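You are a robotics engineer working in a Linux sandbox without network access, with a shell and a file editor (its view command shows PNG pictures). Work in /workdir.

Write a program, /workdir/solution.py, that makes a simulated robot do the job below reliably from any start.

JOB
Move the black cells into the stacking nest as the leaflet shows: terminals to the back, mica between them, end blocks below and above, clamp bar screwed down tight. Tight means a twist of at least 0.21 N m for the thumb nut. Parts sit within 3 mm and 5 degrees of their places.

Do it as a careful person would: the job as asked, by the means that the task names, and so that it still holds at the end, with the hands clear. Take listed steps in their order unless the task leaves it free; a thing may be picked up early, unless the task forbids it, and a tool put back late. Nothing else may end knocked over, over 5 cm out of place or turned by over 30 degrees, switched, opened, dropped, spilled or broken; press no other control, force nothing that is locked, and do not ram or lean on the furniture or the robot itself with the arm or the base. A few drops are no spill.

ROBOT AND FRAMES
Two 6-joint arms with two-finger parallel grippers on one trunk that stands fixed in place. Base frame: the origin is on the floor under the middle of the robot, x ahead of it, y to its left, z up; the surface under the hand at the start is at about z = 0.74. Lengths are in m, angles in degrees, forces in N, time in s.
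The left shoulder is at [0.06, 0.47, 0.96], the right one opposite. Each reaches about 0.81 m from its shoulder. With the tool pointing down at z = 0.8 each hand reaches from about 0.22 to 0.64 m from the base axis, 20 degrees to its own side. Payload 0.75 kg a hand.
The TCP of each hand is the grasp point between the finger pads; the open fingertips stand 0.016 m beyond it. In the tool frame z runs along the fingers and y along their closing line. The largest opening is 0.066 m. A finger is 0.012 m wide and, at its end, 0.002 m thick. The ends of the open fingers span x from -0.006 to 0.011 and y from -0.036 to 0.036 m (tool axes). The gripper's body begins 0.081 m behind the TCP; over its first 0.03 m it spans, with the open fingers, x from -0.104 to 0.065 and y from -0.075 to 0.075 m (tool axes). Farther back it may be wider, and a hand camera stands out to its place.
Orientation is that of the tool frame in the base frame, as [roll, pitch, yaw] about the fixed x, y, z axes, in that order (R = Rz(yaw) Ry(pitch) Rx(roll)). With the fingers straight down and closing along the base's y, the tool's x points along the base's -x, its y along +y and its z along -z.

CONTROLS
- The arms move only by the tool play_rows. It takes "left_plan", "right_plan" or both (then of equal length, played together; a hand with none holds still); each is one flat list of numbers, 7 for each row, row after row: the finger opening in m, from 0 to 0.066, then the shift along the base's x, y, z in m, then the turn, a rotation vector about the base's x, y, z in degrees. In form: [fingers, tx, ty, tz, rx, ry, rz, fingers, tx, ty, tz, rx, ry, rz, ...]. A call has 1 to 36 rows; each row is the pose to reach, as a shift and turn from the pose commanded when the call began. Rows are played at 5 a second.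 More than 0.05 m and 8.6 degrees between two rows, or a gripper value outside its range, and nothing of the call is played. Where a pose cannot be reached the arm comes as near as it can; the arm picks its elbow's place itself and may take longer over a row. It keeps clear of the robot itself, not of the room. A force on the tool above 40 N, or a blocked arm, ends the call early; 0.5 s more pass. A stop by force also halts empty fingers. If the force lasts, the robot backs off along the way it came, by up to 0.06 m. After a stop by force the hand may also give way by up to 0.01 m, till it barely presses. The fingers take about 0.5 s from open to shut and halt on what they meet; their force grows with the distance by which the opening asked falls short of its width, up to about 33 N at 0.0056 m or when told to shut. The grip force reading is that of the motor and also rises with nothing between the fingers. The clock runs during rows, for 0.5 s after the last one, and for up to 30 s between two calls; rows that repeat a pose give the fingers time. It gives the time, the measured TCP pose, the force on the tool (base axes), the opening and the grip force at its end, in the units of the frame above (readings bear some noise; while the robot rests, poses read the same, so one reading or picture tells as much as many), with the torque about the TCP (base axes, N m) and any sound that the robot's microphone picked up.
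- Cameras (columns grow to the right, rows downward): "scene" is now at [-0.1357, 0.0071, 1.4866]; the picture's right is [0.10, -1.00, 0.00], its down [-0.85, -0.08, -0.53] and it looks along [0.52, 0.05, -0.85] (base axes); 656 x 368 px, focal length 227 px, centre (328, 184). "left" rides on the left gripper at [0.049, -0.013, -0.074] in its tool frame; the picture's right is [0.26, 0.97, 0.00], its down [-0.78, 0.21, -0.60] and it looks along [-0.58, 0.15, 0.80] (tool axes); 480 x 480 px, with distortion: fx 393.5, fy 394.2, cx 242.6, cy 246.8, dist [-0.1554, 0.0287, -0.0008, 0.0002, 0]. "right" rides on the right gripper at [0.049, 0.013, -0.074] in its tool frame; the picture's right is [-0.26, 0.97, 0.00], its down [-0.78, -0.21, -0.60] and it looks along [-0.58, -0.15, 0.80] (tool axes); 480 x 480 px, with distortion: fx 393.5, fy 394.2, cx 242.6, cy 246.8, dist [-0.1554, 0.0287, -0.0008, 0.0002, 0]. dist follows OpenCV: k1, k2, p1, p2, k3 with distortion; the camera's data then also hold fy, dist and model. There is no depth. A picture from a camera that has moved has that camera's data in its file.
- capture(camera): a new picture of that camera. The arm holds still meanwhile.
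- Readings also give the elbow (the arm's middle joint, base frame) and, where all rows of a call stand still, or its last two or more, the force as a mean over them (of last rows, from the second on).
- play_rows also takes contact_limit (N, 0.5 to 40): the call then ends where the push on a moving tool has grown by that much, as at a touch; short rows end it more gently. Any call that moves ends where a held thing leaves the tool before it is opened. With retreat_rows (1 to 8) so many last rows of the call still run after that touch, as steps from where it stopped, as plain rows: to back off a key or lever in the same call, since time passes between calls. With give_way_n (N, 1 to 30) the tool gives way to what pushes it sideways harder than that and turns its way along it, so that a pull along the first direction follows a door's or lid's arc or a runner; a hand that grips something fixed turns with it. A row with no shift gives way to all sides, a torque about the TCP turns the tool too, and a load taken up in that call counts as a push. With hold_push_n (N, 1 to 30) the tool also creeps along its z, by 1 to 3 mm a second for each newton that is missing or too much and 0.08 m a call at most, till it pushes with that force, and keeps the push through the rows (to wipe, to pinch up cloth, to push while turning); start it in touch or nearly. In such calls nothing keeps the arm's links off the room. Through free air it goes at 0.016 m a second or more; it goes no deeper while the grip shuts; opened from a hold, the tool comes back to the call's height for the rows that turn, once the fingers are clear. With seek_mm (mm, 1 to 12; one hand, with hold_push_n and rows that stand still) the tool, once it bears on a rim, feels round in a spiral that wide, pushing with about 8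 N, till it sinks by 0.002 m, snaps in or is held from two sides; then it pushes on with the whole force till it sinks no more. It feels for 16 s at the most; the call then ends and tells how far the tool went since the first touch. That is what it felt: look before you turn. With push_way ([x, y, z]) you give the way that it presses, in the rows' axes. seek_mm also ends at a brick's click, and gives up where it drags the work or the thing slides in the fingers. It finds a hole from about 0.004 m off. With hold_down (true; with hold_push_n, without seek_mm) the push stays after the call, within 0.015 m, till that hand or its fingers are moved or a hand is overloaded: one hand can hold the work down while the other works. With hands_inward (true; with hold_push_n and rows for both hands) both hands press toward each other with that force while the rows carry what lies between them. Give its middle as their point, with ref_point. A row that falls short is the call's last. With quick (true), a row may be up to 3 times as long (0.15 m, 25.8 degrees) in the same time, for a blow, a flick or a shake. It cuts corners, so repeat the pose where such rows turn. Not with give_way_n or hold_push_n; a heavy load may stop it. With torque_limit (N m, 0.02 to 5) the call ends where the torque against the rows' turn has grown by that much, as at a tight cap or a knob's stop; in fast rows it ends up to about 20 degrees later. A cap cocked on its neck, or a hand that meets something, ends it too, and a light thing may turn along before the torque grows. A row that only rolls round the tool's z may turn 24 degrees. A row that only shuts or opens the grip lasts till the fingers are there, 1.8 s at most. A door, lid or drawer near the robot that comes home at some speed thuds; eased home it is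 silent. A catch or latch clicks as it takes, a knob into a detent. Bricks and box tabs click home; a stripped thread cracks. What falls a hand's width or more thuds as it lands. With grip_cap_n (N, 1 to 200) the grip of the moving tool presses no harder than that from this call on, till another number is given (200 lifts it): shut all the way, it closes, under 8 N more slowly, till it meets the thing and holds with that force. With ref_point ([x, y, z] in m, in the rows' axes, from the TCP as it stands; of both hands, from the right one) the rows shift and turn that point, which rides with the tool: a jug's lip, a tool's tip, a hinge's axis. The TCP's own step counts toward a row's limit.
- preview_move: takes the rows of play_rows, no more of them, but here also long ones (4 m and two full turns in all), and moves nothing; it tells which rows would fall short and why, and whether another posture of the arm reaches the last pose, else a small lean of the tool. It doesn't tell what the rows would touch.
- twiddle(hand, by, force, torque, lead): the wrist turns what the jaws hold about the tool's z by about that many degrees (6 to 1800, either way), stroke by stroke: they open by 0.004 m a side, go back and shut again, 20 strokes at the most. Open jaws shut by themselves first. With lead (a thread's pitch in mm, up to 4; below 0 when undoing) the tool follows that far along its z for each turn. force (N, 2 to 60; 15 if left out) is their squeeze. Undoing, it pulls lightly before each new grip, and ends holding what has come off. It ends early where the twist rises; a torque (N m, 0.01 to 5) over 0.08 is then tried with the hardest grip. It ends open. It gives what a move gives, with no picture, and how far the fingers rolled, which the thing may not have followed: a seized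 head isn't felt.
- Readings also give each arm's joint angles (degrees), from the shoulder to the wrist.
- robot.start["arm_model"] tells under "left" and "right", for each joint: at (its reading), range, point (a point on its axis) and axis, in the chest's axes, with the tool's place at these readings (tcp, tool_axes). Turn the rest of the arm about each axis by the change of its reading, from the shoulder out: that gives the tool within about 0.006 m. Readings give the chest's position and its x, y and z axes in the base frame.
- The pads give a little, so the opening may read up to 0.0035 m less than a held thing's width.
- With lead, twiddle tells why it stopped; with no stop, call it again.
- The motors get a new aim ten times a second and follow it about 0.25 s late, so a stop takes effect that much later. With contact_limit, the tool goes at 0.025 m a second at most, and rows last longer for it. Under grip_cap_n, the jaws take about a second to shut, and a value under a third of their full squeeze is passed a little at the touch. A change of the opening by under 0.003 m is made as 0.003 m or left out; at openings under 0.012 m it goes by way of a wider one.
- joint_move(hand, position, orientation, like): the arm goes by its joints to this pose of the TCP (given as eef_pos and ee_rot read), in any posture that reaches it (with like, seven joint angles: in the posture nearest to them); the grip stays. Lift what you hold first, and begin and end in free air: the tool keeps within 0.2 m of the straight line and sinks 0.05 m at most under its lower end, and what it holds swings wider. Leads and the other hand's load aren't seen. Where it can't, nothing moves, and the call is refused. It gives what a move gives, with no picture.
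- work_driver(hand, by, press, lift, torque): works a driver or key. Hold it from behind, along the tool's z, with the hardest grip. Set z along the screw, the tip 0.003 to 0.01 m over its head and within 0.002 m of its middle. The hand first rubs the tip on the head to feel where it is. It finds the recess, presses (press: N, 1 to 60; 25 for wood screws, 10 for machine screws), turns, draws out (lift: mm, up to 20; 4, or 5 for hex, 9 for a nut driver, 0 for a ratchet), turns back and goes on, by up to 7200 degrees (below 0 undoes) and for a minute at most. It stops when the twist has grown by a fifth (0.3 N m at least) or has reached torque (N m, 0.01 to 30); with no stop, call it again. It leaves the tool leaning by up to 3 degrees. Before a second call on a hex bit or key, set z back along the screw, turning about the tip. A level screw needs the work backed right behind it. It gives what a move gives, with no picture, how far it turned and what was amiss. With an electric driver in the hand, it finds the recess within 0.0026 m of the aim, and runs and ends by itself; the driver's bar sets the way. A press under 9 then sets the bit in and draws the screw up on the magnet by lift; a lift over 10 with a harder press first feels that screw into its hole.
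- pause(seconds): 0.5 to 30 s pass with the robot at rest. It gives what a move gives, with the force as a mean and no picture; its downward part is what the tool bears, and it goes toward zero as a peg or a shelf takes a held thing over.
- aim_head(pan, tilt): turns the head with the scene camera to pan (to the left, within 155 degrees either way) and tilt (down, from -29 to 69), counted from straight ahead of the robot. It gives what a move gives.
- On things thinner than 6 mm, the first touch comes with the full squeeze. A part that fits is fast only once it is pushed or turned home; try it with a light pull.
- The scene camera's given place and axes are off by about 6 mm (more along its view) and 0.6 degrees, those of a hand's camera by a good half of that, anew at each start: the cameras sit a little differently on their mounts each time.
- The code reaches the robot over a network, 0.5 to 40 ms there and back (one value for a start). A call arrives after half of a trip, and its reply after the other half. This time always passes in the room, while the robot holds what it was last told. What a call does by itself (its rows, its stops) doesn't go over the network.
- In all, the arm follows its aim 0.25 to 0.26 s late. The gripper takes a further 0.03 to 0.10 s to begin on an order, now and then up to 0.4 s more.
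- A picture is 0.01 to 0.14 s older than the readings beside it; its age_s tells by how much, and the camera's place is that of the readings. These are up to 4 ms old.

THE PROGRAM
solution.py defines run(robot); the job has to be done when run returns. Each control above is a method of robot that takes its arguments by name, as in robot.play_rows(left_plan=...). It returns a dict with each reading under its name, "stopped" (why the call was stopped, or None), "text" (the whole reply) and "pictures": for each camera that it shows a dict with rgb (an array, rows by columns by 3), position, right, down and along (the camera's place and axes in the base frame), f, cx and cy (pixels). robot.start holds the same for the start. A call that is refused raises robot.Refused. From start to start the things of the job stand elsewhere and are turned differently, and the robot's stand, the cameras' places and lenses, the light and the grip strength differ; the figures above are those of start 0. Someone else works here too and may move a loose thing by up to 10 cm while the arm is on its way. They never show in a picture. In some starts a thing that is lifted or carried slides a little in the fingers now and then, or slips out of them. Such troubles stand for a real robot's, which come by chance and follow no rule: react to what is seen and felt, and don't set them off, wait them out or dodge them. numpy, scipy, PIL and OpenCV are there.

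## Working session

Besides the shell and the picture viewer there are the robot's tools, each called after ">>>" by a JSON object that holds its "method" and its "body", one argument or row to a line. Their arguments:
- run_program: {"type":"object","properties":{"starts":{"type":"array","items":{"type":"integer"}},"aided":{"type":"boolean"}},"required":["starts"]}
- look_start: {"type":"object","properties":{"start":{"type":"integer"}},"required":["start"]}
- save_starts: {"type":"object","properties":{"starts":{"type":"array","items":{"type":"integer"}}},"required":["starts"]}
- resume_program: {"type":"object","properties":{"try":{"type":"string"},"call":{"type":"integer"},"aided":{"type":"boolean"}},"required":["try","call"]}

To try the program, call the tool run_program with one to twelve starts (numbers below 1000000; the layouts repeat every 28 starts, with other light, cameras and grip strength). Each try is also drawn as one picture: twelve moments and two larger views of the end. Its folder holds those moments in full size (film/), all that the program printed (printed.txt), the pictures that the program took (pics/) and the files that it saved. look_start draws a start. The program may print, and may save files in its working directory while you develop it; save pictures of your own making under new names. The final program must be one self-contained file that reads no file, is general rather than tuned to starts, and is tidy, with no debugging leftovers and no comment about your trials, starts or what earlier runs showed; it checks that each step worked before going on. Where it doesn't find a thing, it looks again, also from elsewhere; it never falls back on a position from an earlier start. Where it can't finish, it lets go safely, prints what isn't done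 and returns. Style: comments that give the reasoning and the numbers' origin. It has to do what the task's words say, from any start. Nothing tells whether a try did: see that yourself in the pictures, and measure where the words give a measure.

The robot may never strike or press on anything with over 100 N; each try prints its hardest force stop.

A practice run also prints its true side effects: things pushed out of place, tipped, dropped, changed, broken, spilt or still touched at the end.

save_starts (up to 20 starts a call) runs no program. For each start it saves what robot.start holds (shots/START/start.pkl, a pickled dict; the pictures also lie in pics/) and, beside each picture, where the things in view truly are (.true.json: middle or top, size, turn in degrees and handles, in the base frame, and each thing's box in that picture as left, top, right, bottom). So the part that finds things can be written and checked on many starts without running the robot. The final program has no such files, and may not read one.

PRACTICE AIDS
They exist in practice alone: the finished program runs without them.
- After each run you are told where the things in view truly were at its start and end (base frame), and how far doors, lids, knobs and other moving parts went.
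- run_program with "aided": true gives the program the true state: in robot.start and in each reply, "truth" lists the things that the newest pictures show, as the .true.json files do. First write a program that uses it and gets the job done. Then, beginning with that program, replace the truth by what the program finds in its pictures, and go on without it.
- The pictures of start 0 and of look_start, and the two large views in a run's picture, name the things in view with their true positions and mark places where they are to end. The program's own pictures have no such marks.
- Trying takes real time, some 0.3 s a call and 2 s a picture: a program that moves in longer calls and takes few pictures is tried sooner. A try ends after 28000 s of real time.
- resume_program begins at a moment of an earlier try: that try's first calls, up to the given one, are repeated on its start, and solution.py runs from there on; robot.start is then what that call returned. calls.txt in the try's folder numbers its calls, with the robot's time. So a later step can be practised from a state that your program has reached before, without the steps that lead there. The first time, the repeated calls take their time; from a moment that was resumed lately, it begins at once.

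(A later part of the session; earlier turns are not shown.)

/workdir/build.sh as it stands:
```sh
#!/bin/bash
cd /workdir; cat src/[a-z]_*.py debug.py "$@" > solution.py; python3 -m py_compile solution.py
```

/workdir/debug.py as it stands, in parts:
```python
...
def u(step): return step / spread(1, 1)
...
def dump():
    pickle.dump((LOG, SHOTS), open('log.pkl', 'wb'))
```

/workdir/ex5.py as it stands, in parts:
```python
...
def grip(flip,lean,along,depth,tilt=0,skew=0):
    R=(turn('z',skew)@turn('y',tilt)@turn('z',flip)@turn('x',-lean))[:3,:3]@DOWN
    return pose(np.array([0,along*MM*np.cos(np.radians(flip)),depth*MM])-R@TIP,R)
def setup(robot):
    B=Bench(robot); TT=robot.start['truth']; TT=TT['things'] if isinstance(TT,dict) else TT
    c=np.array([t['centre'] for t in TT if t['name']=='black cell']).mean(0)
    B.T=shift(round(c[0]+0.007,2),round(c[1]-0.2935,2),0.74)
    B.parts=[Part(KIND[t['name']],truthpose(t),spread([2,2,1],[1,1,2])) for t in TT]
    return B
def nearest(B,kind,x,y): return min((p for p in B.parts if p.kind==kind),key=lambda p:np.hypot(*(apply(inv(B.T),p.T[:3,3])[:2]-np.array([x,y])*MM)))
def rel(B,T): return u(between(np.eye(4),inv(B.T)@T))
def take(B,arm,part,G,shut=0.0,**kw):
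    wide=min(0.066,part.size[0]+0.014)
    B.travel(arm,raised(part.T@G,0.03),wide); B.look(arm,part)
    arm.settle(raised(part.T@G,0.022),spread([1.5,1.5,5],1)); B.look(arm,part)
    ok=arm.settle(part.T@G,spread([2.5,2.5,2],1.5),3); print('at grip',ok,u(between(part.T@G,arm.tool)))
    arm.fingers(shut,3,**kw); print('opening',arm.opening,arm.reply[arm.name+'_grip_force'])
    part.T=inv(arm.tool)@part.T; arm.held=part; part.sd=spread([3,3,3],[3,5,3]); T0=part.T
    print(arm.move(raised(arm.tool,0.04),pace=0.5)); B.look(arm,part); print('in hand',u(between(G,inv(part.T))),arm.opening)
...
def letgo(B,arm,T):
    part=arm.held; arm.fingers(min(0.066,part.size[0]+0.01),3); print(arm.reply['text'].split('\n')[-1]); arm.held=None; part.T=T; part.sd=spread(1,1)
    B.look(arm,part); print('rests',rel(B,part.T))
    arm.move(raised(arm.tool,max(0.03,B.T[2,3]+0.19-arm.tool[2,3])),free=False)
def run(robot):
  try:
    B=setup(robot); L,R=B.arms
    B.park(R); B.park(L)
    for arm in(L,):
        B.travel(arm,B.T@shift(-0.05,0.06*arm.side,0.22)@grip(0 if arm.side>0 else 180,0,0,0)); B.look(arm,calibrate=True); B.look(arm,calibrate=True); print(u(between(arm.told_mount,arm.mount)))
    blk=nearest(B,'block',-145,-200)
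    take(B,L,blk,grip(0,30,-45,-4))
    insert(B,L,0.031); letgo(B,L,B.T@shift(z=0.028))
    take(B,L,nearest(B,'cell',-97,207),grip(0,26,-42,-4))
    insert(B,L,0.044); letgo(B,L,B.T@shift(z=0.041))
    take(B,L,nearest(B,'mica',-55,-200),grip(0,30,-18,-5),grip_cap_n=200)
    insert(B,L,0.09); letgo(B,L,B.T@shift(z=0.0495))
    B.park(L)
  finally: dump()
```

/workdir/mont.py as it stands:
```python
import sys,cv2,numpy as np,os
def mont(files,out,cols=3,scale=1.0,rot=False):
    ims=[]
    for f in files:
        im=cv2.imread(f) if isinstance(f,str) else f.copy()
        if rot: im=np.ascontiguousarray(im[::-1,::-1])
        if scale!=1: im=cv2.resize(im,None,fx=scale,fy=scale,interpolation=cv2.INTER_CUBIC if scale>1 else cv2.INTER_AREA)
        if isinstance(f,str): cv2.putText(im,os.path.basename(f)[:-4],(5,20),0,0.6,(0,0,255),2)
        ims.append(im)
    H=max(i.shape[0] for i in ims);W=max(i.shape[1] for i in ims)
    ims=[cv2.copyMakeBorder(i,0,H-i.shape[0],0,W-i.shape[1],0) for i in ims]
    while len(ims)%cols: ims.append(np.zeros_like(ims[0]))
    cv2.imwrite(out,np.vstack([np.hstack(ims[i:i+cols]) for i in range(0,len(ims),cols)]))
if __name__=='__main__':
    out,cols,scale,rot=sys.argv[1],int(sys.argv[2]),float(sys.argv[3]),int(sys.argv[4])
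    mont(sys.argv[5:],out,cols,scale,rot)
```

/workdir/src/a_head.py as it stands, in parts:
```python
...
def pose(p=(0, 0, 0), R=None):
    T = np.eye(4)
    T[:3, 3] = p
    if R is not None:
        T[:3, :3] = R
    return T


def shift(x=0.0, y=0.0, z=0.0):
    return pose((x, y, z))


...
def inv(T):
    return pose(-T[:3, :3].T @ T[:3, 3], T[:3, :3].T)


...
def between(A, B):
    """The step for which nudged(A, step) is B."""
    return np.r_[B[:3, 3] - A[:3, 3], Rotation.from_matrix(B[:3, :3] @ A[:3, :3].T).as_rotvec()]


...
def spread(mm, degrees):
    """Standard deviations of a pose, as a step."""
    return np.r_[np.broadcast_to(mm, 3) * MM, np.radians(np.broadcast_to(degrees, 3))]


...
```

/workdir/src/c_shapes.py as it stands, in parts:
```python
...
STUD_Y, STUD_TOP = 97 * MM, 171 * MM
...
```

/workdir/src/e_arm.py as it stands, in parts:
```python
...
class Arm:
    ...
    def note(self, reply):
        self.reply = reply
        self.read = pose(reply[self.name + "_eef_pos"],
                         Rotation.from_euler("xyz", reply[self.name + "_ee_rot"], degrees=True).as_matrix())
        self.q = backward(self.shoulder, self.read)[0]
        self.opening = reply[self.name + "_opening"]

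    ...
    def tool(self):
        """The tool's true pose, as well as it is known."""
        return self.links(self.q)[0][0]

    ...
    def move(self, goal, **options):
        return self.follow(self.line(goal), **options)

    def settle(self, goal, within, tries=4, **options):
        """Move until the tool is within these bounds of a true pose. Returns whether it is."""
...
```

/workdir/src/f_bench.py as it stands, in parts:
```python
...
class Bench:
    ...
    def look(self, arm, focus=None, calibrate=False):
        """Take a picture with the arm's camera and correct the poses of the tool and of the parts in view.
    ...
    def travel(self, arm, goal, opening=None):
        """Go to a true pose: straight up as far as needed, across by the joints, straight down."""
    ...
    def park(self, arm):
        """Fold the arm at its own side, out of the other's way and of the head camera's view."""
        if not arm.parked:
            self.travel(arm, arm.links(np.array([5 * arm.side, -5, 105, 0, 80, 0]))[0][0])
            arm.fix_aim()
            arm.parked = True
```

>>> {"method": "run_program", "body": {
  "starts": [16],
  "aided": true
}}

```text
start 16: the program ran to its end; ended at 137 s after 105 calls; force stops 0; side effects: none; picture: runs/008_start16/film.png
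truly, at the start (base frame, m): end block middle [0.29, -0.11, 0.756], turned -90.0 degrees; black cell middle [0.335, 0.307, 0.763], turned -90.0 degrees; mica strip middle [0.269, -0.285, 0.751], turned -88.0 degrees; black cell middle [0.421, 0.307, 0.763], turned 90.0 degrees; mica strip middle [0.375, -0.11, 0.751], turned -91.0 degrees; black cell middle [0.515, 0.307, 0.763], turned -90.0 degrees; mica strip middle [0.38, -0.29, 0.751], turned -94.0 degrees; black cell middle [0.335, 0.48, 0.763], turned -90.0 degrees; mica strip middle [0.46, -0.11, 0.751], turned -90.0 degrees; black cell middle [0.425, 0.48, 0.763], turned -90.0 degrees; mica strip middle [0.48, -0.279, 0.751], turned -91.0 degrees; black cell middle [0.511, 0.48, 0.763], turned 90.0 degrees; end block middle [0.544, -0.092, 0.756], turned -86.0 degrees; clamp bar middle [0.33, 0.092, 0.746], turned -90.0 degrees; thumb nut middle [0.272, 0.151, 0.749], turned 33.0 degrees; thumb nut middle [0.28, 0.069, 0.749], turned -123.0 degrees
truly, at the end (base frame, m): end block middle [0.43, 0.1, 0.768], turned -89.0 degrees; black cell middle [0.432, 0.1, 0.781], turned -90.0 degrees; mica strip middle [0.269, -0.285, 0.751], turned -88.0 degrees; black cell middle [0.421, 0.307, 0.763], turned 90.0 degrees; mica strip middle [0.43, 0.1, 0.789], turned -90.0 degrees; black cell middle [0.515, 0.307, 0.763], turned -90.0 degrees; mica strip middle [0.38, -0.29, 0.751], turned -94.0 degrees; black cell middle [0.335, 0.48, 0.763], turned -90.0 degrees; mica strip middle [0.46, -0.11, 0.751], turned -90.0 degrees; black cell middle [0.425, 0.48, 0.763], turned -90.0 degrees; mica strip middle [0.48, -0.279, 0.751], turned -91.0 degrees; black cell middle [0.511, 0.48, 0.763], turned 90.0 degrees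; end block middle [0.544, -0.092, 0.756], turned -86.0 degrees; clamp bar middle [0.33, 0.092, 0.746], turned -90.0 degrees; thumb nut middle [0.272, 0.151, 0.749], turned 33.0 degrees; thumb nut middle [0.28, 0.069, 0.749], turned -123.0 degrees
 -0.2 -1.5 -0.1  0.1 -0.1] | 173/218 d=[ 0.4  0.   0.7 -0.3 -1.2  0.2]
in nest 138 [  1.   -1.2 136.8  -1.5  -0.5   0.2] room [13.7] bend 70.57419364210223
None [0.0, -0.7, -0.8]
  look21 t=91.3 left fix 115/133 d=[ 0.3 -0.2 -0.1 -0.1  0.1  0.3] | 179/222 d=[ 0.  -0.  -0.   0.1 -0.  -0. ]
in nest 91 [ 0.8 -1.3 91.3 -0.6 -0.3  0.3] room [9.8] bend 72.27563689190937
None [0.1, 0.3, -0.6]
  look22 t=94.0 left fix 189/216 d=[-0.  -0.5 -0.1  0.  -0.   0.1] | 185/222 d=[-0.1  0.1  0.2 -0.2 -0.   0.1]
in nest 44 [ 0.6 -1.1 43.8 -0.5 -0.7  0.2] room [8.2] bend 73.5153776839632
head pan, tilt: [17.6, 64.0]
  look23 t=95.7 left fix 232/274 d=[-0.  -0.1  0.1  0.   0.   0. ] | 184/221 d=[ 0.6 -1.3 -0.9  0.  -0.6  0.3]
rests [ 0.6 -1.3 40.1  0.  -0.6  0.3]
  look24 t=102.3 left fix 139/179 d=[ 1.   1.8  0.1  0.  -0.2 -0.1] | 122/122 d=[-0.3  0.6 -0.1 -0.4 -0.2 -0.2]
  look25 t=103.5 left fix 128/169 d=[ 0.1  0.1  0.1 -0.   0.1 -0. ] | 141/141 d=[-0.2  0.6  0.2 -0.2  0.1 -0. ]
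at grip True [-0.5  0.4 -1.4  0.1  0.2  0.1]
opening 0.051 20.1
None
  look26 t=109.2 left fix 26/30 d=[-0.2  0.  -0.   0.   0.  -0. ] | 89/90 d=[ 0.6 -0.5  0.1  0.   0.1 -0.2]
in hand [-0.1  0.  -1.2  0.1  0.1  0.1] 0.051
  look27 t=114.2 left fix 73/82 d=[-0.5 -0.1  1.  -0.1  0.  -0. ] | 46/55 d=[-0.   0.   0.1  0.  -0.  -0.1]
over nest [  1.   -1.4 172.   -0.7  -0.4   0.1]
  look28 t=117.6 left fix 47/57 d=[ 0.2  0.4  0.   0.1  0.  -0.1] | 83/98 d=[-0.  -0.  -0.   0.   0.   0.1]
over nest [  1.4   0.2 159.3  -0.3   0.    0.3]
  look29 t=120.8 left fix 44/58 d=[ 0.1  0.  -0.1 -0.   0.1  0. ] | 84/96 d=[ 0.1 -0.  -0.1 -0.1 -0.   0. ]
over nest [  0.8  -0.3 158.4  -0.5  -0.1  -0.2]
None [0.4, -0.1, 1.6]
  look30 t=123.0 left fix 79/81 d=[ 0.  -1.1 -0.1 -0.   0.  -0. ] | 101/104 d=[ 0.3  0.  -0.2 -0.  -0.   0. ]
in nest 132 [  0.2   0.  131.9  -0.1  -0.   -0. ] room [11.8] bend 78.86184864877117
None [0.9, -0.7, 2.1]
  look31 t=125.2 left fix 114/118 d=[ 0.1 -0.8 -0.1 -0.   0.   0.1] | 112/118 d=[-0.1  0.   0.   0.1 -0.  -0. ]
in nest 111 [ -0.   -1.5 111.9  -0.3  -0.   -0.2] room [1.9] bend 79.97737660226426
None [-2.6, 4.8, 22.0]
  look32 t=127.4 left fix 117/122 d=[-0.2  0.2 -0.1  0.1 -0.  -0. ] | 114/122 d=[ 0.1 -0.1  0.  -0.1  0.  -0. ]
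in nest 90 [  1.1  -1.4 102.3  -0.6  -0.5  -0.1] room [-4.7] bend 80.53911945525542
head pan, tilt: [17.6, 64.0]
  look33 t=129.2 left fix 463/493 d=[-0.  -0.2 -0.1 -0.   0.   0.1] | 76/79 d=[ 0.1 -0.5  0.  -0.3  0.2 -0.3]
rests [ 0.1 -0.5 49.5 -0.3  0.2 -0.3]
```

```bash
cd /workdir; head -64 runs/008_start16/printed.txt; python3 mont.py tmp/a.png 4 0.85 0 runs/008_start16/v0{01,03,04,06,10,13,15,18,22,26,28,33}.jpg
```

```text
  look0 t=15.2 left fix 681/736 d=[ 1.5  6.4 -1.5  0.6  3.7  2.1]
  look1 t=15.2 left fix 671/739 d=[ 1.   1.   1.6  0.  -0.1  0. ]
[-1.2 -1.2  1.9 -0.  -0.   0. ]
  look2 t=20.9 left fix 90/131 d=[ 2.7 -0.1  3.9  0.4  0.  -0. ] | 97/104 d=[ 0.3 -0.2 -0.4  0.1 -0.   0.3]
  look3 t=24.8 left fix 72/109 d=[-0.2  0.  -0.  -0.   0.   0. ] | 114/124 d=[ 0.1  0.1  0.3 -0.   0.1 -0.1]
at grip True [ 0.3 -1.3  1.7 -0.5 -0.1  0.3]
opening 0.0517 20.5
None
  look4 t=30.4 left fix 44/62 d=[-0.1  0.1 -0.2  0.  -0.  -0. ] | 92/97 d=[ 0.3  0.9  0.3 -0.3 -0.7 -0.7]
in hand [-0.1 -1.6  1.6  0.3 -0.3 -0.5] 0.0517
  look5 t=35.8 left fix 56/64 d=[ 0.4 -0.2  2.  -0.2 -0.1 -0.1] | 98/104 d=[ 0.6 -0.1  0.3 -0.2 -0.6  0. ]
over nest [ -0.2   0.9 169.   -0.5  -0.2  -0.4]
  look6 t=39.9 left fix 81/84 d=[ 0.3 -0.   0.   0.   0.  -0. ] | 101/107 d=[ 0.2  0.  -0.1  0.2 -0.  -0.1]
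over nest [  0.7   1.5 161.    0.1   0.4  -0. ]
  look7 t=42.2 left fix 82/87 d=[ 0.2 -0.   0.2  0.  -0.  -0. ] | 99/110 d=[ 0.  -0.   0.   0.  -0.1 -0. ]
over nest [  1.2   0.1 163.1  -0.2  -0.   -0.1]
  look8 t=44.4 left fix 83/86 d=[0.  0.  0.1 0.  0.  0. ] | 99/112 d=[ 0.  0.  0. -0. -0.  0.]
over nest [ -0.1   0.2 162.9  -0.1  -0.1   0. ]
None [-0.1, 0.9, 1.3]
  look9 t=46.5 left fix 102/111 d=[ 0.3 -0.4 -1.5 -0.1  0.  -0.1] | 44/76 d=[-0.3  1.8 -0.3  0.2 -2.5  0.5]
in nest 137 [  2.2  -2.  135.8  -2.9   0.3  -0.1] room [9.3] bend 71.7072323344285
None [1.0, 0.0, 0.6]
  look10 t=49.3 left fix 107/115 d=[ 0.  -0.7 -0.  -0.1  0.2  0.2] | 43/90 d=[ 0.3 -0.   0.5  0.6 -0.5  1. ]
in nest 84 [ 0.4 -1.3 82.8 -0.8  0.2 -1. ] room [6.7] bend 73.27025379997744
None [0.2, 0.4, 1.1]
  look11 t=52.1 left fix 136/161 d=[ 0.2  0.3 -0.4 -0.  -0.2  0.1] | 36/42 d=[ 0.9 -0.8  1.9  0.  -0.1 -0.6]
in nest 31 [-0.2 -2.1 28.7 -0.5 -0.1  0.3] room [-2.4] bend 73.95566121771041
head pan, tilt: [17.6, 64.0]
  look12 t=53.9 left fix 220/238 d=[ 0.  -0.3  0.3  0.   0.   0.1] | 24/28 d=[-0.2 -0.  -0.8  0.3  0.2  0.5]
rests [-0.2 -0.  27.2  0.3  0.2  0.5]
  look13 t=61.0 left fix 330/406 d=[-0.4 -1.3  0.  -0.2  0.2  0. ] | 174/200 d=[ 0.2 -1.6 -1.4 -0.1 -0.1  0.3]
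  look14 t=63.4 left fix 301/356 d=[-0.2  0.1 -0.  -0.   0.   0. ] | 204/228 d=[ 0.1 -0.3 -0.3 -0.2  0.4 -0.1]
at grip True [ 0.9 -0.3 -0.3 -0.1 -0.2  0.2]
opening 0.0557 19.7
None
  look15 t=69.2 left fix 248/291 d=[ 0.1 -0.2  0.1 -0.1 -0.1 -0. ] | 210/236 d=[ 0.3 -0.4 -1.2 -0.4  0.6  0.2]
in hand [ 1.5 -0.3 -1.  -0.5  0.3  0.4] 0.0557
  look16 t=74.3 left fix 67/68 d=[ 0.5  0.8  1.3  0.  -0.2 -0.1] | 193/248 d=[-0. -0. -0. -0.  0. -0.]
over nest [ -1.4   2.2 169.2   0.6  -0.2  -0.2]
  look17 t=78.6 left fix 66/69 d=[ 0.5  0.3 -0.1  0.   0.  -0. ] | 185/242 d=[ 0.  -0.  -0.1  0.   0.  -0. ]
over nest [  1.    2.  162.4   0.3   0.2   0. ]
  look18 t=82.9 left fix 63/68 d=[-0.  -0.1  0.6 -0.   0.  -0. ] | 193/248 d=[ 0.  -0.   0.   0.  -0.1 -0. ]
over nest [  1.4  -0.1 164.3  -0.1  -0.3  -0. ]
  look19 t=84.4 left fix 64/66 d=[ 0.2  0.2  0.5  0.  -0.1 -0. ] | 192/250 d=[ 0. -0. -0.  0. -0. -0.]
over nest [  1.1   0.6 165.    0.   -0.3   0. ]
None [1.1, -0.4, 0.7]
  look20 t=88.6 left fix 88/94 d=[-0.4 -0.2 -1.5 -0.1  0.1 -0.1] | 173/218 d=[ 0.4  0.   0.7 -0.3 -1.2  0.2]
in nest 138 [  1.   -1.2 136.8  -1.5  -0.5   0.2] room [13.7] bend 70.57419364210223
None [0.0, -0.7, -0.8]
  look21 t=91.3 left fix 115/133 d=[ 0.3 -0.2 -0.1 -0.1  0.1  0.3] | 179/222 d=[ 0.  -0.  -0.   0.1 -0.  -0. ]
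in nest 91 [ 0.8 -1.3 91.3 -0.6 -0.3  0.3] room [9.8] bend 72.27563689190937
None [0.1, 0.3, -0.6]
  look22 t=94.0 left fix 189/216 d=[-0.  -0.5 -0.1  0.  -0.   0.1] | 185/222 d=[-0.1  0.1  0.2 -0.2 -0.   0.1]
in nest 44 [ 0.6 -1.1 43.8 -0.5 -0.7  0.2] room [8.2] bend 73.5153776839632
head pan, tilt: [17.6, 64.0]
  look23 t=95.7 left fix 232/274 d=[-0.  -0.1  0.1  0.   0.   0. ] | 184/221 d=[ 0.6 -1.3 -0.9  0.  -0.6  0.3]
rests [ 0.6 -1.3 40.1  0.  -0.6  0.3]
  look24 t=102.3 left fix 139/179 d=[ 1.   1.8  0.1  0.  -0.2 -0.1] | 122/122 d=[-0.3  0.6 -0.1 -0.4 -0.2 -0.2]
  look25 t=103.5 left fix 128/169 d=[ 0.1  0.1  0.1 -0.   0.1 -0. ] | 141/141 d=[-0.2  0.6  0.2 -0.2  0.1 -0. ]
at grip True [-0.5  0.4 -1.4  0.1  0.2  0.1]
opening 0.051 20.1
None
  look26 t=109.2 left fix 26/30 d=[-0.2  0.  -0.   0.   0.  -0. ] | 89/90 d=[ 0.6 -0.5  0.1  0.   0.1 -0.2]
in hand [-0.1  0.  -1.2  0.1  0.1  0.1] 0.051
```

View /workdir/tmp/a.png

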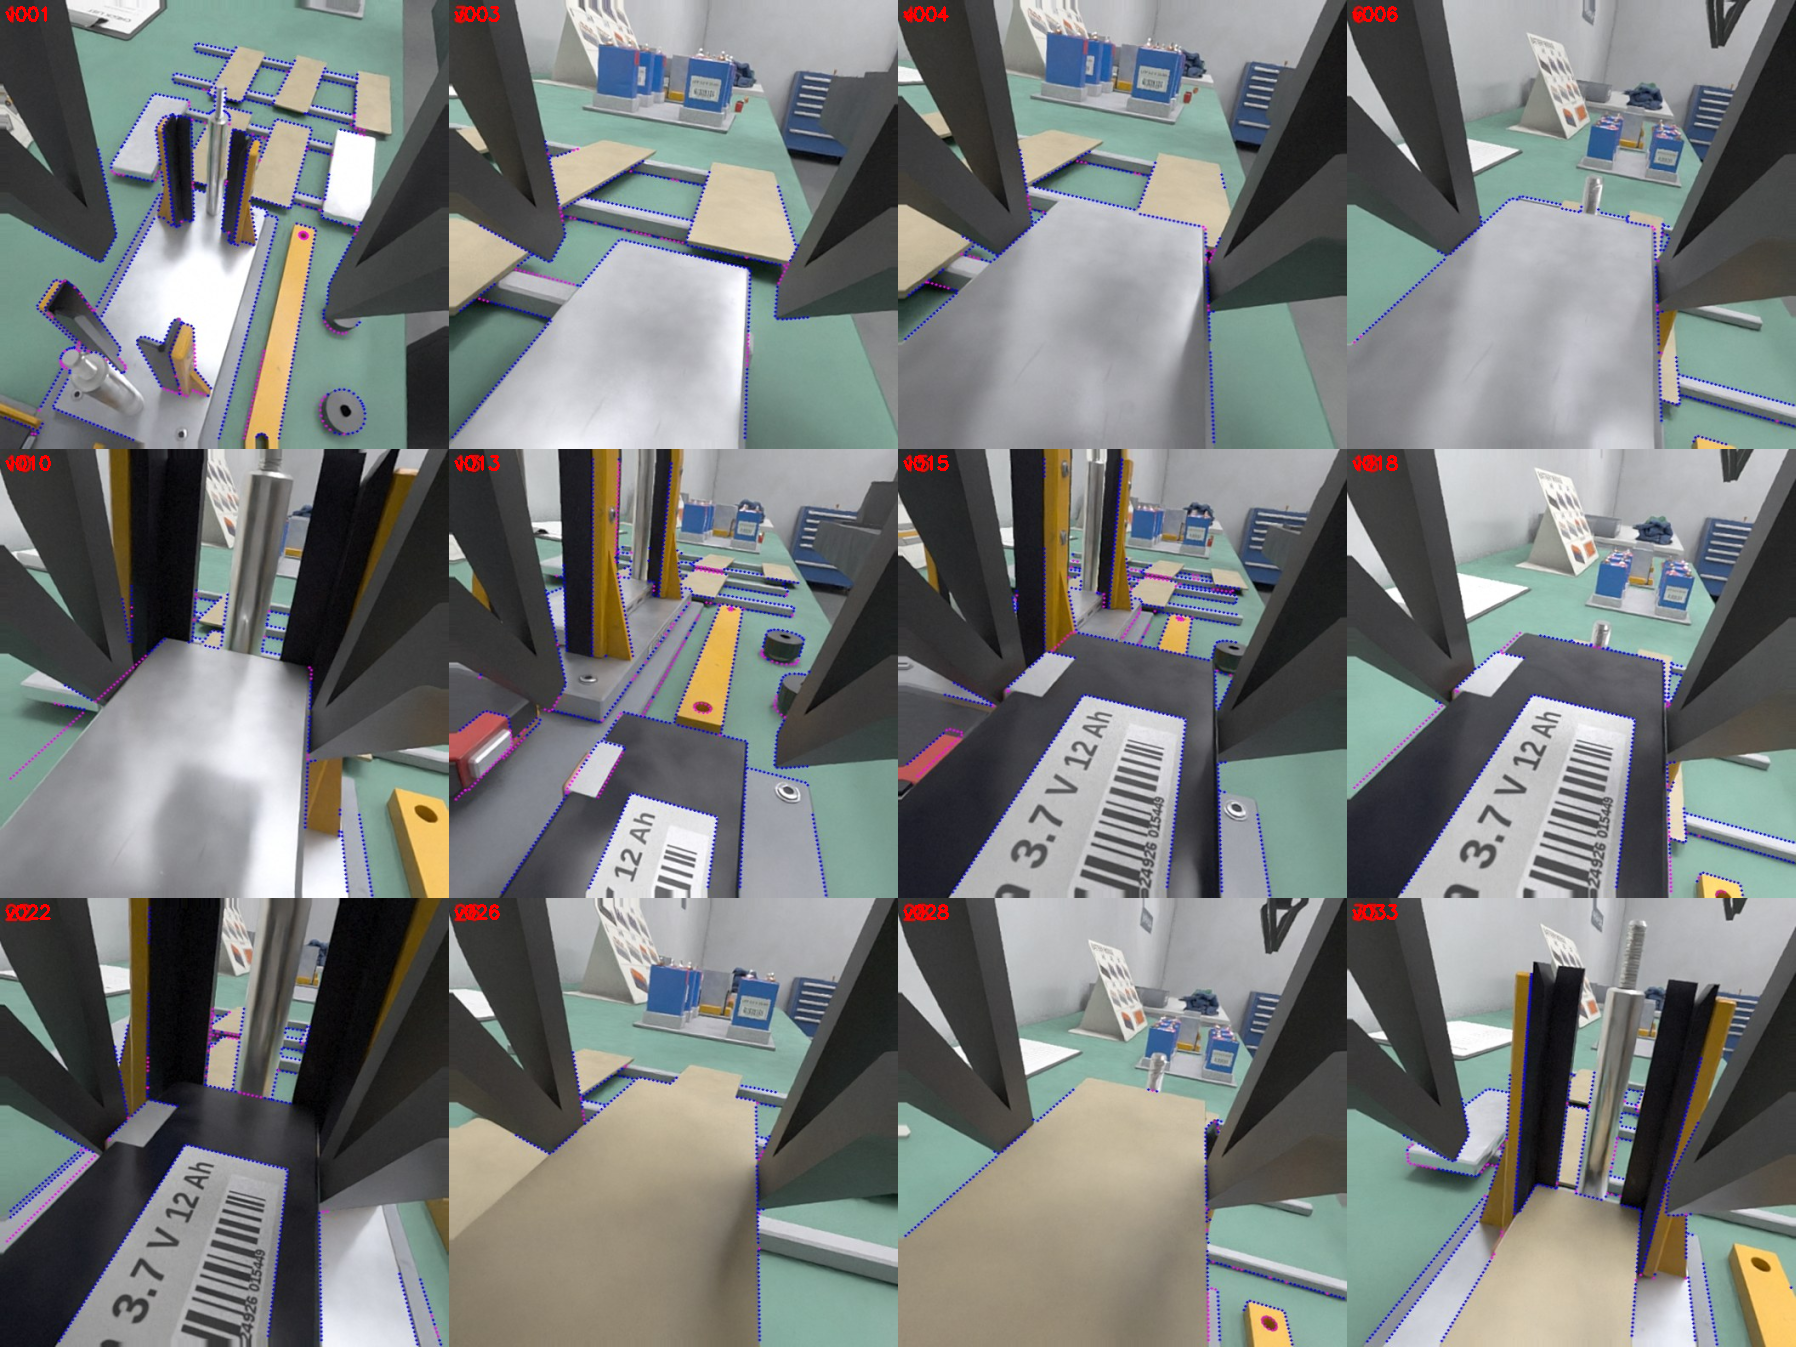

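```bash
cd /workdir; python3 - <<'E'
s=open('ex5.py').read()
i=s.index('def run(robot)')
open('exlib.py','w').write(s[:i])
E
cat > ex6.py <<'E'
def say(arm,tag=''):
    r=arm.reply; print(tag,r['t'],r['stopped'],'F',r[arm.name+'_contact_force'],'T',r[arm.name+'_torque'],'op',arm.opening)
def run(robot):
  try:
    B=setup(robot); L,R=B.arms
    B.park(R); B.park(L)
    arm=L
    B.travel(arm,B.T@shift(-0.05,0.06*arm.side,0.22)@grip(0 if arm.side>0 else 180,0,0,0)); B.look(arm,calibrate=True); B.look(arm,calibrate=True); print(u(between(arm.told_mount,arm.mount)))
    part=nearest(B,'bar',0,0)
    take(B,L,part,grip(0,10,0,-1.5))
    at=lambda z: B.T@shift(z=z)@inv(part.T)
    B.travel(arm,at(0.19))
    for i in range(5):
        part.sd=spread(1,1); B.look(arm,part); e=rel(B,arm.tool@part.T); print('over studs',e)
        if i and np.abs(e[[0,1,5]]*[1,1,1.7]).max()<0.6: break
        arm.settle(at(0.182),spread([.4,.4,3],[.7,.7,.2]))
    for z in(0.174,0.166,0.152):
        arm.move(at(z),pace=0.3,free=False); say(arm)
        part.sd=spread(1,[1,3,1]); B.look(arm,part); print('lowered',z,rel(B,arm.tool@part.T))
    letgo(B,L,B.T@shift(z=0.1505))
    part=nearest(B,'nut',-158,51); part.T=pose(part.T[:3,3])
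    take(B,L,part,grip(0,0,0,-3))
    at=lambda z: B.T@shift(y=STUD_Y,z=z)@pose(R=(inv(B.T)@R0)[:3,:3])@shift(*-part.T[:3,3])
    R0=grip(0,0,0,0)
    B.travel(arm,at(0.20))
    for i in range(5):
        part.sd=spread(1,1); B.look(arm,part); e=rel(B,arm.tool@part.T); print('over stud',e)
        if i and np.abs(e[:2]-[0,97]).max()<0.6: break
        arm.settle(at(0.186),spread([.4,.4,3],[.7,.7,1]))
    for z in(0.179,0.175,0.171):
        arm.move(at(z),pace=0.3,free=False); say(arm); print(rel(B,arm.tool@part.T))
    B.look(arm,part); print(rel(B,arm.tool@part.T))
    for i in range(5):
        arm.note(robot.twiddle(hand='left',by=720,force=15,torque=0.3,lead=1.25)); print(arm.reply['text'].split('chest axes')[1][-400:], [k for k in arm.reply if 'left' not in k and 'right' not in k]); print(arm.reply['text'][:400]); say(arm); print(rel(B,arm.tool@part.T))
        r=robot.capture(camera='left'); print([t for t in r['truth'] if t['name'] in('thumb nut','clamp bar')])
  finally: dump()
E
./build.sh exlib.py ex6.py
```

```text
(no output)
```

>>> {"method": "run_program", "body": {
  "starts": [16],
  "aided": true
}}

```text
start 16: the program ran to its end; ended at 168 s after 82 calls; force stops 0; side effects: none; picture: runs/009_start16/film.png
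truly, at the start (base frame, m): end block middle [0.29, -0.11, 0.756], turned -90.0 degrees; black cell middle [0.335, 0.307, 0.763], turned -90.0 degrees; mica strip middle [0.269, -0.285, 0.751], turned -88.0 degrees; black cell middle [0.421, 0.307, 0.763], turned 90.0 degrees; mica strip middle [0.375, -0.11, 0.751], turned -91.0 degrees; black cell middle [0.515, 0.307, 0.763], turned -90.0 degrees; mica strip middle [0.38, -0.29, 0.751], turned -94.0 degrees; black cell middle [0.335, 0.48, 0.763], turned -90.0 degrees; mica strip middle [0.46, -0.11, 0.751], turned -90.0 degrees; black cell middle [0.425, 0.48, 0.763], turned -90.0 degrees; mica strip middle [0.48, -0.279, 0.751], turned -91.0 degrees; black cell middle [0.511, 0.48, 0.763], turned 90.0 degrees; end block middle [0.544, -0.092, 0.756], turned -86.0 degrees; clamp bar middle [0.33, 0.092, 0.746], turned -90.0 degrees; thumb nut middle [0.272, 0.151, 0.749], turned 33.0 degrees; thumb nut middle [0.28, 0.069, 0.749], turned -123.0 degrees
truly, at the end (base frame, m): end block middle [0.29, -0.11, 0.756], turned -90.0 degrees; black cell middle [0.335, 0.307, 0.763], turned -90.0 degrees; mica strip middle [0.269, -0.285, 0.751], turned -88.0 degrees; black cell middle [0.421, 0.307, 0.763], turned 90.0 degrees; mica strip middle [0.375, -0.11, 0.751], turned -91.0 degrees; black cell middle [0.515, 0.307, 0.763], turned -90.0 degrees; mica strip middle [0.38, -0.29, 0.751], turned -94.0 degrees; black cell middle [0.335, 0.48, 0.763], turned -90.0 degrees; mica strip middle [0.46, -0.11, 0.751], turned -90.0 degrees; black cell middle [0.425, 0.48, 0.763], turned -90.0 degrees; mica strip middle [0.48, -0.279, 0.751], turned -91.0 degrees; black cell middle [0.511, 0.48, 0.763], turned 90.0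 degrees; end block middle [0.544, -0.092, 0.756], turned -86.0 degrees; clamp bar middle [0.431, 0.101, 0.891], turned -90.0 degrees; thumb nut middle [0.43, 0.197, 0.912], turned -116.0 degrees; thumb nut middle [0.28, 0.069, 0.749], turned -123.0 degrees
'foot_top_z': [0.74, 0.758]}]
: [[1.0, 0.0, 0.0], [0.0, 1.0, 0.0], [0.0, 0.0, 1.0]]
head pan, tilt: [17.6, 64.0]
fingers rolled: 0.0
strokes: 0
stopped: the jaws are shut, and hold nothing ['stopped', 'text', 't', 'chest position', 'chest axes', 'head pan, tilt', 'fingers rolled', 'strokes', 'truth', 'pictures']
t: 166.1
left_eef_pos: [0.4304, 0.1886, 0.938]
left_ee_rot: [179.1, 3.3, 159.8]
left_contact_force: [-0.2, 0.1, 0.9]
left_mean force: [0.5, -0.2, 0.64]
left_torque: [0.03, 0.01, -0.01]
left_opening: 0.0
left_grip_force: 14.9
left_joint angles: [38.0, 21.6, 0.0, 83.7, -1.9, 71.8, 18.4]
left_elbow: [0.1908, 0.3681, 1.2169]
right_eef_pos: [0.3251, -0.4944, 1.0181]
right_ee_rot: [-179.9, 1.5, 175.3]
r
 166.1 the jaws are shut, and hold nothing F [-0.2, 0.1, 0.9] T [0.03, 0.01, -0.01] op 0.0
[ -4.4  98.  183.8  -1.6   0.3  72.4]
[{'name': 'clamp bar', 'centre': [0.431, 0.101, 0.891], 'size': [0.22, 0.024, 0.012], 'yaw': -90.0, 'tilt': 0, 'foot_top_z': [0.885, 0.897]}, {'name': 'thumb nut', 'centre': [0.43, 0.197, 0.912], 'size': [0.03, 0.03, 0.018], 'yaw': -116.0, 'tilt': 0, 'foot_top_z': [0.903, 0.921]}, {'name': 'thumb nut', 'centre': [0.28, 0.069, 0.749], 'size': [0.03, 0.03, 0.018], 'yaw': -123.0, 'tilt': 0, 'foot_top_z': [0.74, 0.758]}]
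: [[1.0, 0.0, 0.0], [0.0, 1.0, 0.0], [0.0, 0.0, 1.0]]
head pan, tilt: [17.6, 64.0]
fingers rolled: 0.0
strokes: 0
stopped: the jaws are shut, and hold nothing ['stopped', 'text', 't', 'chest position', 'chest axes', 'head pan, tilt', 'fingers rolled', 'strokes', 'truth', 'pictures']
t: 168.2
left_eef_pos: [0.4303, 0.1886, 0.9378]
left_ee_rot: [179.1, 3.3, 159.8]
left_contact_force: [1.1, -0.2, 0.9]
left_mean force: [0.39, -0.26, 0.56]
left_torque: [0.04, 0.02, -0.01]
left_opening: 0.0
left_grip_force: 15.0
left_joint angles: [38.0, 21.6, 0.0, 83.8, -1.9, 71.8, 18.4]
left_elbow: [0.1908, 0.3681, 1.2169]
right_eef_pos: [0.3251, -0.4944, 1.0181]
right_ee_rot: [-179.9, 1.5, 175.3
 168.2 the jaws are shut, and hold nothing F [1.1, -0.2, 0.9] T [0.04, 0.02, -0.01] op 0.0
[ -4.5  98.  183.6  -1.6   0.3  72.4]
[{'name': 'clamp bar', 'centre': [0.431, 0.101, 0.891], 'size': [0.22, 0.024, 0.012], 'yaw': -90.0, 'tilt': 0, 'foot_top_z': [0.885, 0.897]}, {'name': 'thumb nut', 'centre': [0.43, 0.197, 0.912], 'size': [0.03, 0.03, 0.018], 'yaw': -116.0, 'tilt': 0, 'foot_top_z': [0.903, 0.921]}, {'name': 'thumb nut', 'centre': [0.28, 0.069, 0.749], 'size': [0.03, 0.03, 0.018], 'yaw': -123.0, 'tilt': 0, 'foot_top_z': [0.74, 0.758]}]
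```

```bash
cd /workdir; grep -v -E "^(left_|right_|t: |head pan|: \[\[|r$|chest)" runs/009_start16/printed.txt | cut -c1-330 | head -90; ls runs/009_start16/v*.jpg | wc -l; python3 mont.py tmp/a.png 4 0.85 0 runs/009_start16/v0{03,04,06,09,10,11,12,13,15,16,18,20}.jpg
```

```text
  look0 t=15.3 left fix 684/740 d=[ 1.5  6.4 -1.7  0.6  3.7  2.2]
  look1 t=15.3 left fix 677/742 d=[ 1.   1.1  1.5  0.  -0.1  0.1]
[-1.2 -1.2  1.9 -0.  -0.   0. ]
  look2 t=19.1 left fix 250/285 d=[ 2.7 -0.8  1.4  0.1  0.  -0.1] | 93/105 d=[ 0.  -0.2 -0.   0.   0.1 -0.2]
  look3 t=20.6 left fix 232/279 d=[-0.  -0.4  0.1 -0.   0.1  0. ] | 92/104 d=[ 0.1 -0.1  0.  -0.  -0.   0. ]
at grip True [-2.5 -0.5 -0.6 -0.2  0.3 -0.2]
opening 0.0237 20.1
None
  look4 t=25.5 left fix 56/120 d=[-0.1 -0.  -0.1  0.   0.   0.1] | 79/79 d=[ 0.1 -2.2  0.8 -0.1 -0.   0. ]
in hand [-0.1 -0.4  0.  -0.3  0.4 -0.3] 0.0237
  look5 t=29.4 left fix 95/99 d=[-0.3 -0.2  0.5 -0.1  0.1  0. ] | 78/78 d=[ 0. -0.  0. -0. -0. -0.]
over studs [ -2.2  -2.  187.8  -0.3   0.2  -0.6]
  look6 t=33.6 left fix 98/106 d=[-0.4 -0.2 -0.3 -0.   0.  -0. ] | 76/76 d=[-0.  0. -0. -0. -0. -0.]
over studs [ -0.1   0.7 181.9   0.    0.1  -0. ]
  look7 t=37.8 left fix 95/100 d=[ 0.1 -0.  -0.  -0.  -0.  -0. ] | 69/70 d=[ 0. -0.  0.  0.  0.  0.]
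over studs [  1.3  -0.6 184.1  -0.4  -0.4  -0.3]
  look8 t=42.0 left fix 98/101 d=[ 0.1 -0.1 -0.  -0.  -0.   0. ] | 76/76 d=[-0.  0. -0. -0. -0. -0.]
over studs [ -0.    0.8 178.4  -0.1  -0.    0. ]
  look9 t=44.3 left fix 99/103 d=[ 0.  -0.   0.1  0.  -0.   0. ] | 74/74 d=[ 0. -0.  0.  0.  0.  0.]
over studs [  0.4   0.  181.6  -0.2  -0.   -0.1]
 46.0 None F [-0.1, -0.1, -0.6] T [0.11, 0.07, 0.0] op 0.0237
  look10 t=46.0 left fix 99/101 d=[ 0.1  0.1  0.1  0.   0.  -0. ] | 70/73 d=[-0.  0. -0. -0. -0. -0.]
lowered 0.174 [  0.8   0.1 176.5  -0.3  -0.3  -0.1]
 47.8 None F [0.4, 0.6, 0.4] T [0.06, 0.11, -0.03] op 0.0237
  look11 t=47.8 left fix 100/104 d=[-0.2 -0.1  0.  -0.   0.1  0. ] | 74/75 d=[-0.  0. -0. -0. -0. -0.]
lowered 0.166 [  1.3  -0.1 169.4  -0.4  -0.3   0.2]
 50.0 None F [-0.6, 0.4, 0.2] T [0.07, 0.11, 0.05] op 0.0237
  look12 t=50.0 left fix 100/145 d=[-0.  -0.1 -0.1  0.  -0.1 -0.1] | 74/75 d=[ 0.  0. -0. -0. -0. -0.]
lowered 0.152 [  0.7   0.6 154.4  -0.1  -0.2  -0.2]
  look13 t=51.8 left fix 239/248 d=[-0.1  0.2  0.2  0.  -0.   0.1] | 90/92 d=[ 0.7  0.   0.3 -0.1  0.  -0.2]
rests [  0.7   0.  150.8  -0.1   0.   -0.2]
  look14 t=57.1 left fix 21/51 d=[ 1.   0.6 -0.6  0.2 -0.1  0. ] | 44/70 d=[ 0.4  0.2  0.2 -0.   0.  -0.1]
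  look15 t=58.4 left fix 14/49 d=[ 0.1 -0.1 -0.  -0.   0.   0.1] | 45/71 d=[-0.1 -0.1  0.1 -0.  -0.1  0. ]
at grip True [ 1.4 -1.8  1.2 -0.3 -0.   0. ]
opening 0.029 20.1
None
  look16 t=63.1 left fix 37/46 d=[-0.2  0.2 -0.1  0.  -0.  -0.1] | 25/48 d=[ 0.5  1.3  0.3  0.5 -0.9 -0.1]
in hand [-0.  -2.4  1.2  0.7 -0.5 -0.1] 0.029
  look17 t=67.2 left fix 317/364 d=[-1.  -0.2  1.1 -0.2  0.1 -0.1] | 31/44 d=[ 0.1  0.1  0.   0.  -0.1  0. ]
over stud [ -0.6  98.  199.7  -1.1   0.7   0. ]
  look18 t=71.7 left fix 312/360 d=[ 0.   0.  -0.2 -0.   0.   0. ] | 31/46 d=[-0.1 -0.   0.1  0.1 -0.1  0. ]
over stud [  1.5  96.1 187.5  -1.4   0.3   0. ]
  look19 t=75.9 left fix 320/363 d=[-0.1  0.2 -0.1  0.  -0.   0. ] | 31/46 d=[-0.1  0.   0.1  0.2 -0.2  0. ]
over stud [  1.4  96.5 187.3  -1.4   0.6   0. ]
  look20 t=79.2 left fix 328/373 d=[ 0.1  0.1  0.1 -0.  -0.   0. ] | 28/46 d=[ 0.   0.  -0.   0.1 -0.1  0. ]
over stud [  0.5  97.1 185.2  -1.2   1.    0.1]
 80.8 None F [0.2, -1.0, 1.3] T [0.07, 0.13, -0.03] op 0.029
[ -0.6  97.1 178.3  -0.9   1.2   0.2]
 81.7 None F [0.8, -0.2, 1.4] T [0.07, 0.09, 0.02] op 0.029
[ -0.4  97.6 176.2  -0.9   1.2   0.2]
 82.8 None F [-2.0, 0.8, 13.4] T [0.2, 0.19, 0.02] op 0.029
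[ -0.4  97.7 174.4  -1.    1.1   0.2]
  look21 t=82.8 left fix 327/373 d=[-0.4 -0.   0.1 -0.   0.  -0. ] | 26/44 d=[ 0.1 -0.   0.1  0.1 -0.1  0. ]
[ -0.4  97.8 174.8  -1.3   1.1   0. ]
fingers rolled: 508.0
strokes: 5
stopped: the grip shut on nothing ['stopped', 'text', 't', 'chest position', 'chest axes', 'head pan, tilt', 'fingers rolled', 'strokes', 'truth', 'pictures']

 159.8 the grip shut on nothing F [0.8, -0.3, 1.9] T [0.13, 0.07, 0.05] op 0.0
[ -4.1  97.9 184.3  -1.7   0.2  72.4]
[{'name': 'clamp bar', 'centre': [0.431, 0.101, 0.891], 'size': [0.22, 0.024, 0.012], 'yaw': -90.0, 'tilt': 0, 'foot_top_z': [0.885, 0.897]}, {'name': 'thumb nut', 'centre': [0.43, 0.197, 0.912], 'size': [0.03, 0.03, 0.018], 'yaw': -116.0, 'tilt': 0, 'foot_top_z': [0.903, 0.921]}, {'name': 'thumb nut', 'centre': [0.28, 0.069, 0.
fingers rolled: 0.0
strokes: 0
stopped: the jaws are shut, and hold nothing ['stopped', 'text', 't', 'chest position', 'chest axes', 'head pan, tilt', 'fingers rolled', 'strokes', 'truth', 'pictures']
 161.9 the jaws are shut, and hold nothing F [0.4, -1.1, 0.7] T [0.11, 0.05, -0.01] op 0.0
[ -4.2  97.9 184.   -1.6   0.3  72.4]
[{'name': 'clamp bar', 'centre': [0.431, 0.101, 0.891], 'size': [0.22, 0.024, 0.012], 'yaw': -90.0, 'tilt': 0, 'foot_top_z': [0.885, 0.897]}, {'name': 'thumb nut', 'centre': [0.43, 0.197, 0.912], 'size': [0.03, 0.03, 0.018], 'yaw': -116.0, 'tilt': 0, 'foot_top_z': [0.903, 0.921]}, {'name': 'thumb nut', 'centre': [0.28, 0.069, 0.
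fingers rolled: 0.0
strokes: 0
stopped: the jaws are shut, and hold nothing ['stopped', 'text', 't', 'chest position', 'chest axes', 'head pan, tilt', 'fingers rolled', 'strokes', 'truth', 'pictures']

 164.0 the jaws are shut, and hold nothing F [0.6, -1.0, 0.3] T [0.08, 0.04, 0.02] op 0.0
[ -4.3  98.  183.8  -1.6   0.3  72.4]
[{'name': 'clamp bar', 'centre': [0.431, 0.101, 0.891], 'size': [0.22, 0.024, 0.012], 'yaw': -90.0, 'tilt': 0, 'foot_top_z': [0.885, 0.897]}, {'name': 'thumb nut', 'centre': [0.43, 0.197, 0.912], 'size': [0.03, 0.03, 0.018], 'yaw': -116.0, 'tilt': 0, 'foot_top_z': [0.903, 0.921]}, {'name': 'thumb nut', 'centre': [0.28, 0.069, 0.
fingers rolled: 0.0
strokes: 0
stopped: the jaws are shut, and hold nothing ['stopped', 'text', 't', 'chest position', 'chest axes', 'head pan, tilt', 'fingers rolled', 'strokes', 'truth', 'pictures']
 166.1 the jaws are shut, and hold nothing F [-0.2, 0.1, 0.9] T [0.03, 0.01, -0.01] op 0.0
[ -4.4  98.  183.8  -1.6   0.3  72.4]
[{'name': 'clamp bar', 'centre': [0.431, 0.101, 0.891], 'size': [0.22, 0.024, 0.012], 'yaw': -90.0, 'tilt': 0, 'foot_top_z': [0.885, 0.897]}, {'name': 'thumb nut', 'centre': [0.43, 0.197, 0.912], 'size': [0.03, 0.03, 0.018], 'yaw': -116.0, 'tilt': 0, 'foot_top_z': [0.903, 0.921]}, {'name': 'thumb nut', 'centre': [0.28, 0.069, 0.
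fingers rolled: 0.0
strokes: 0
stopped: the jaws are shut, and hold nothing ['stopped', 'text', 't', 'chest position', 'chest axes', 'head pan, tilt', 'fingers rolled', 'strokes', 'truth', 'pictures']
 168.2 the jaws are shut, and hold nothing F [1.1, -0.2, 0.9] T [0.04, 0.02, -0.01] op 0.0
[ -4.5  98.  183.6  -1.6   0.3  72.4]
[{'name': 'clamp bar', 'centre': [0.431, 0.101, 0.891], 'size': [0.22, 0.024, 0.012], 'yaw': -90.0, 'tilt': 0, 'foot_top_z': [0.885, 0.897]}, {'name': 'thumb nut', 'centre': [0.43, 0.197, 0.912], 'size': [0.03, 0.03, 0.018], 'yaw': -116.0, 'tilt': 0, 'foot_top_z': [0.903, 0.921]}, {'name': 'thumb nut', 'centre': [0.28, 0.069, 0.
22
```

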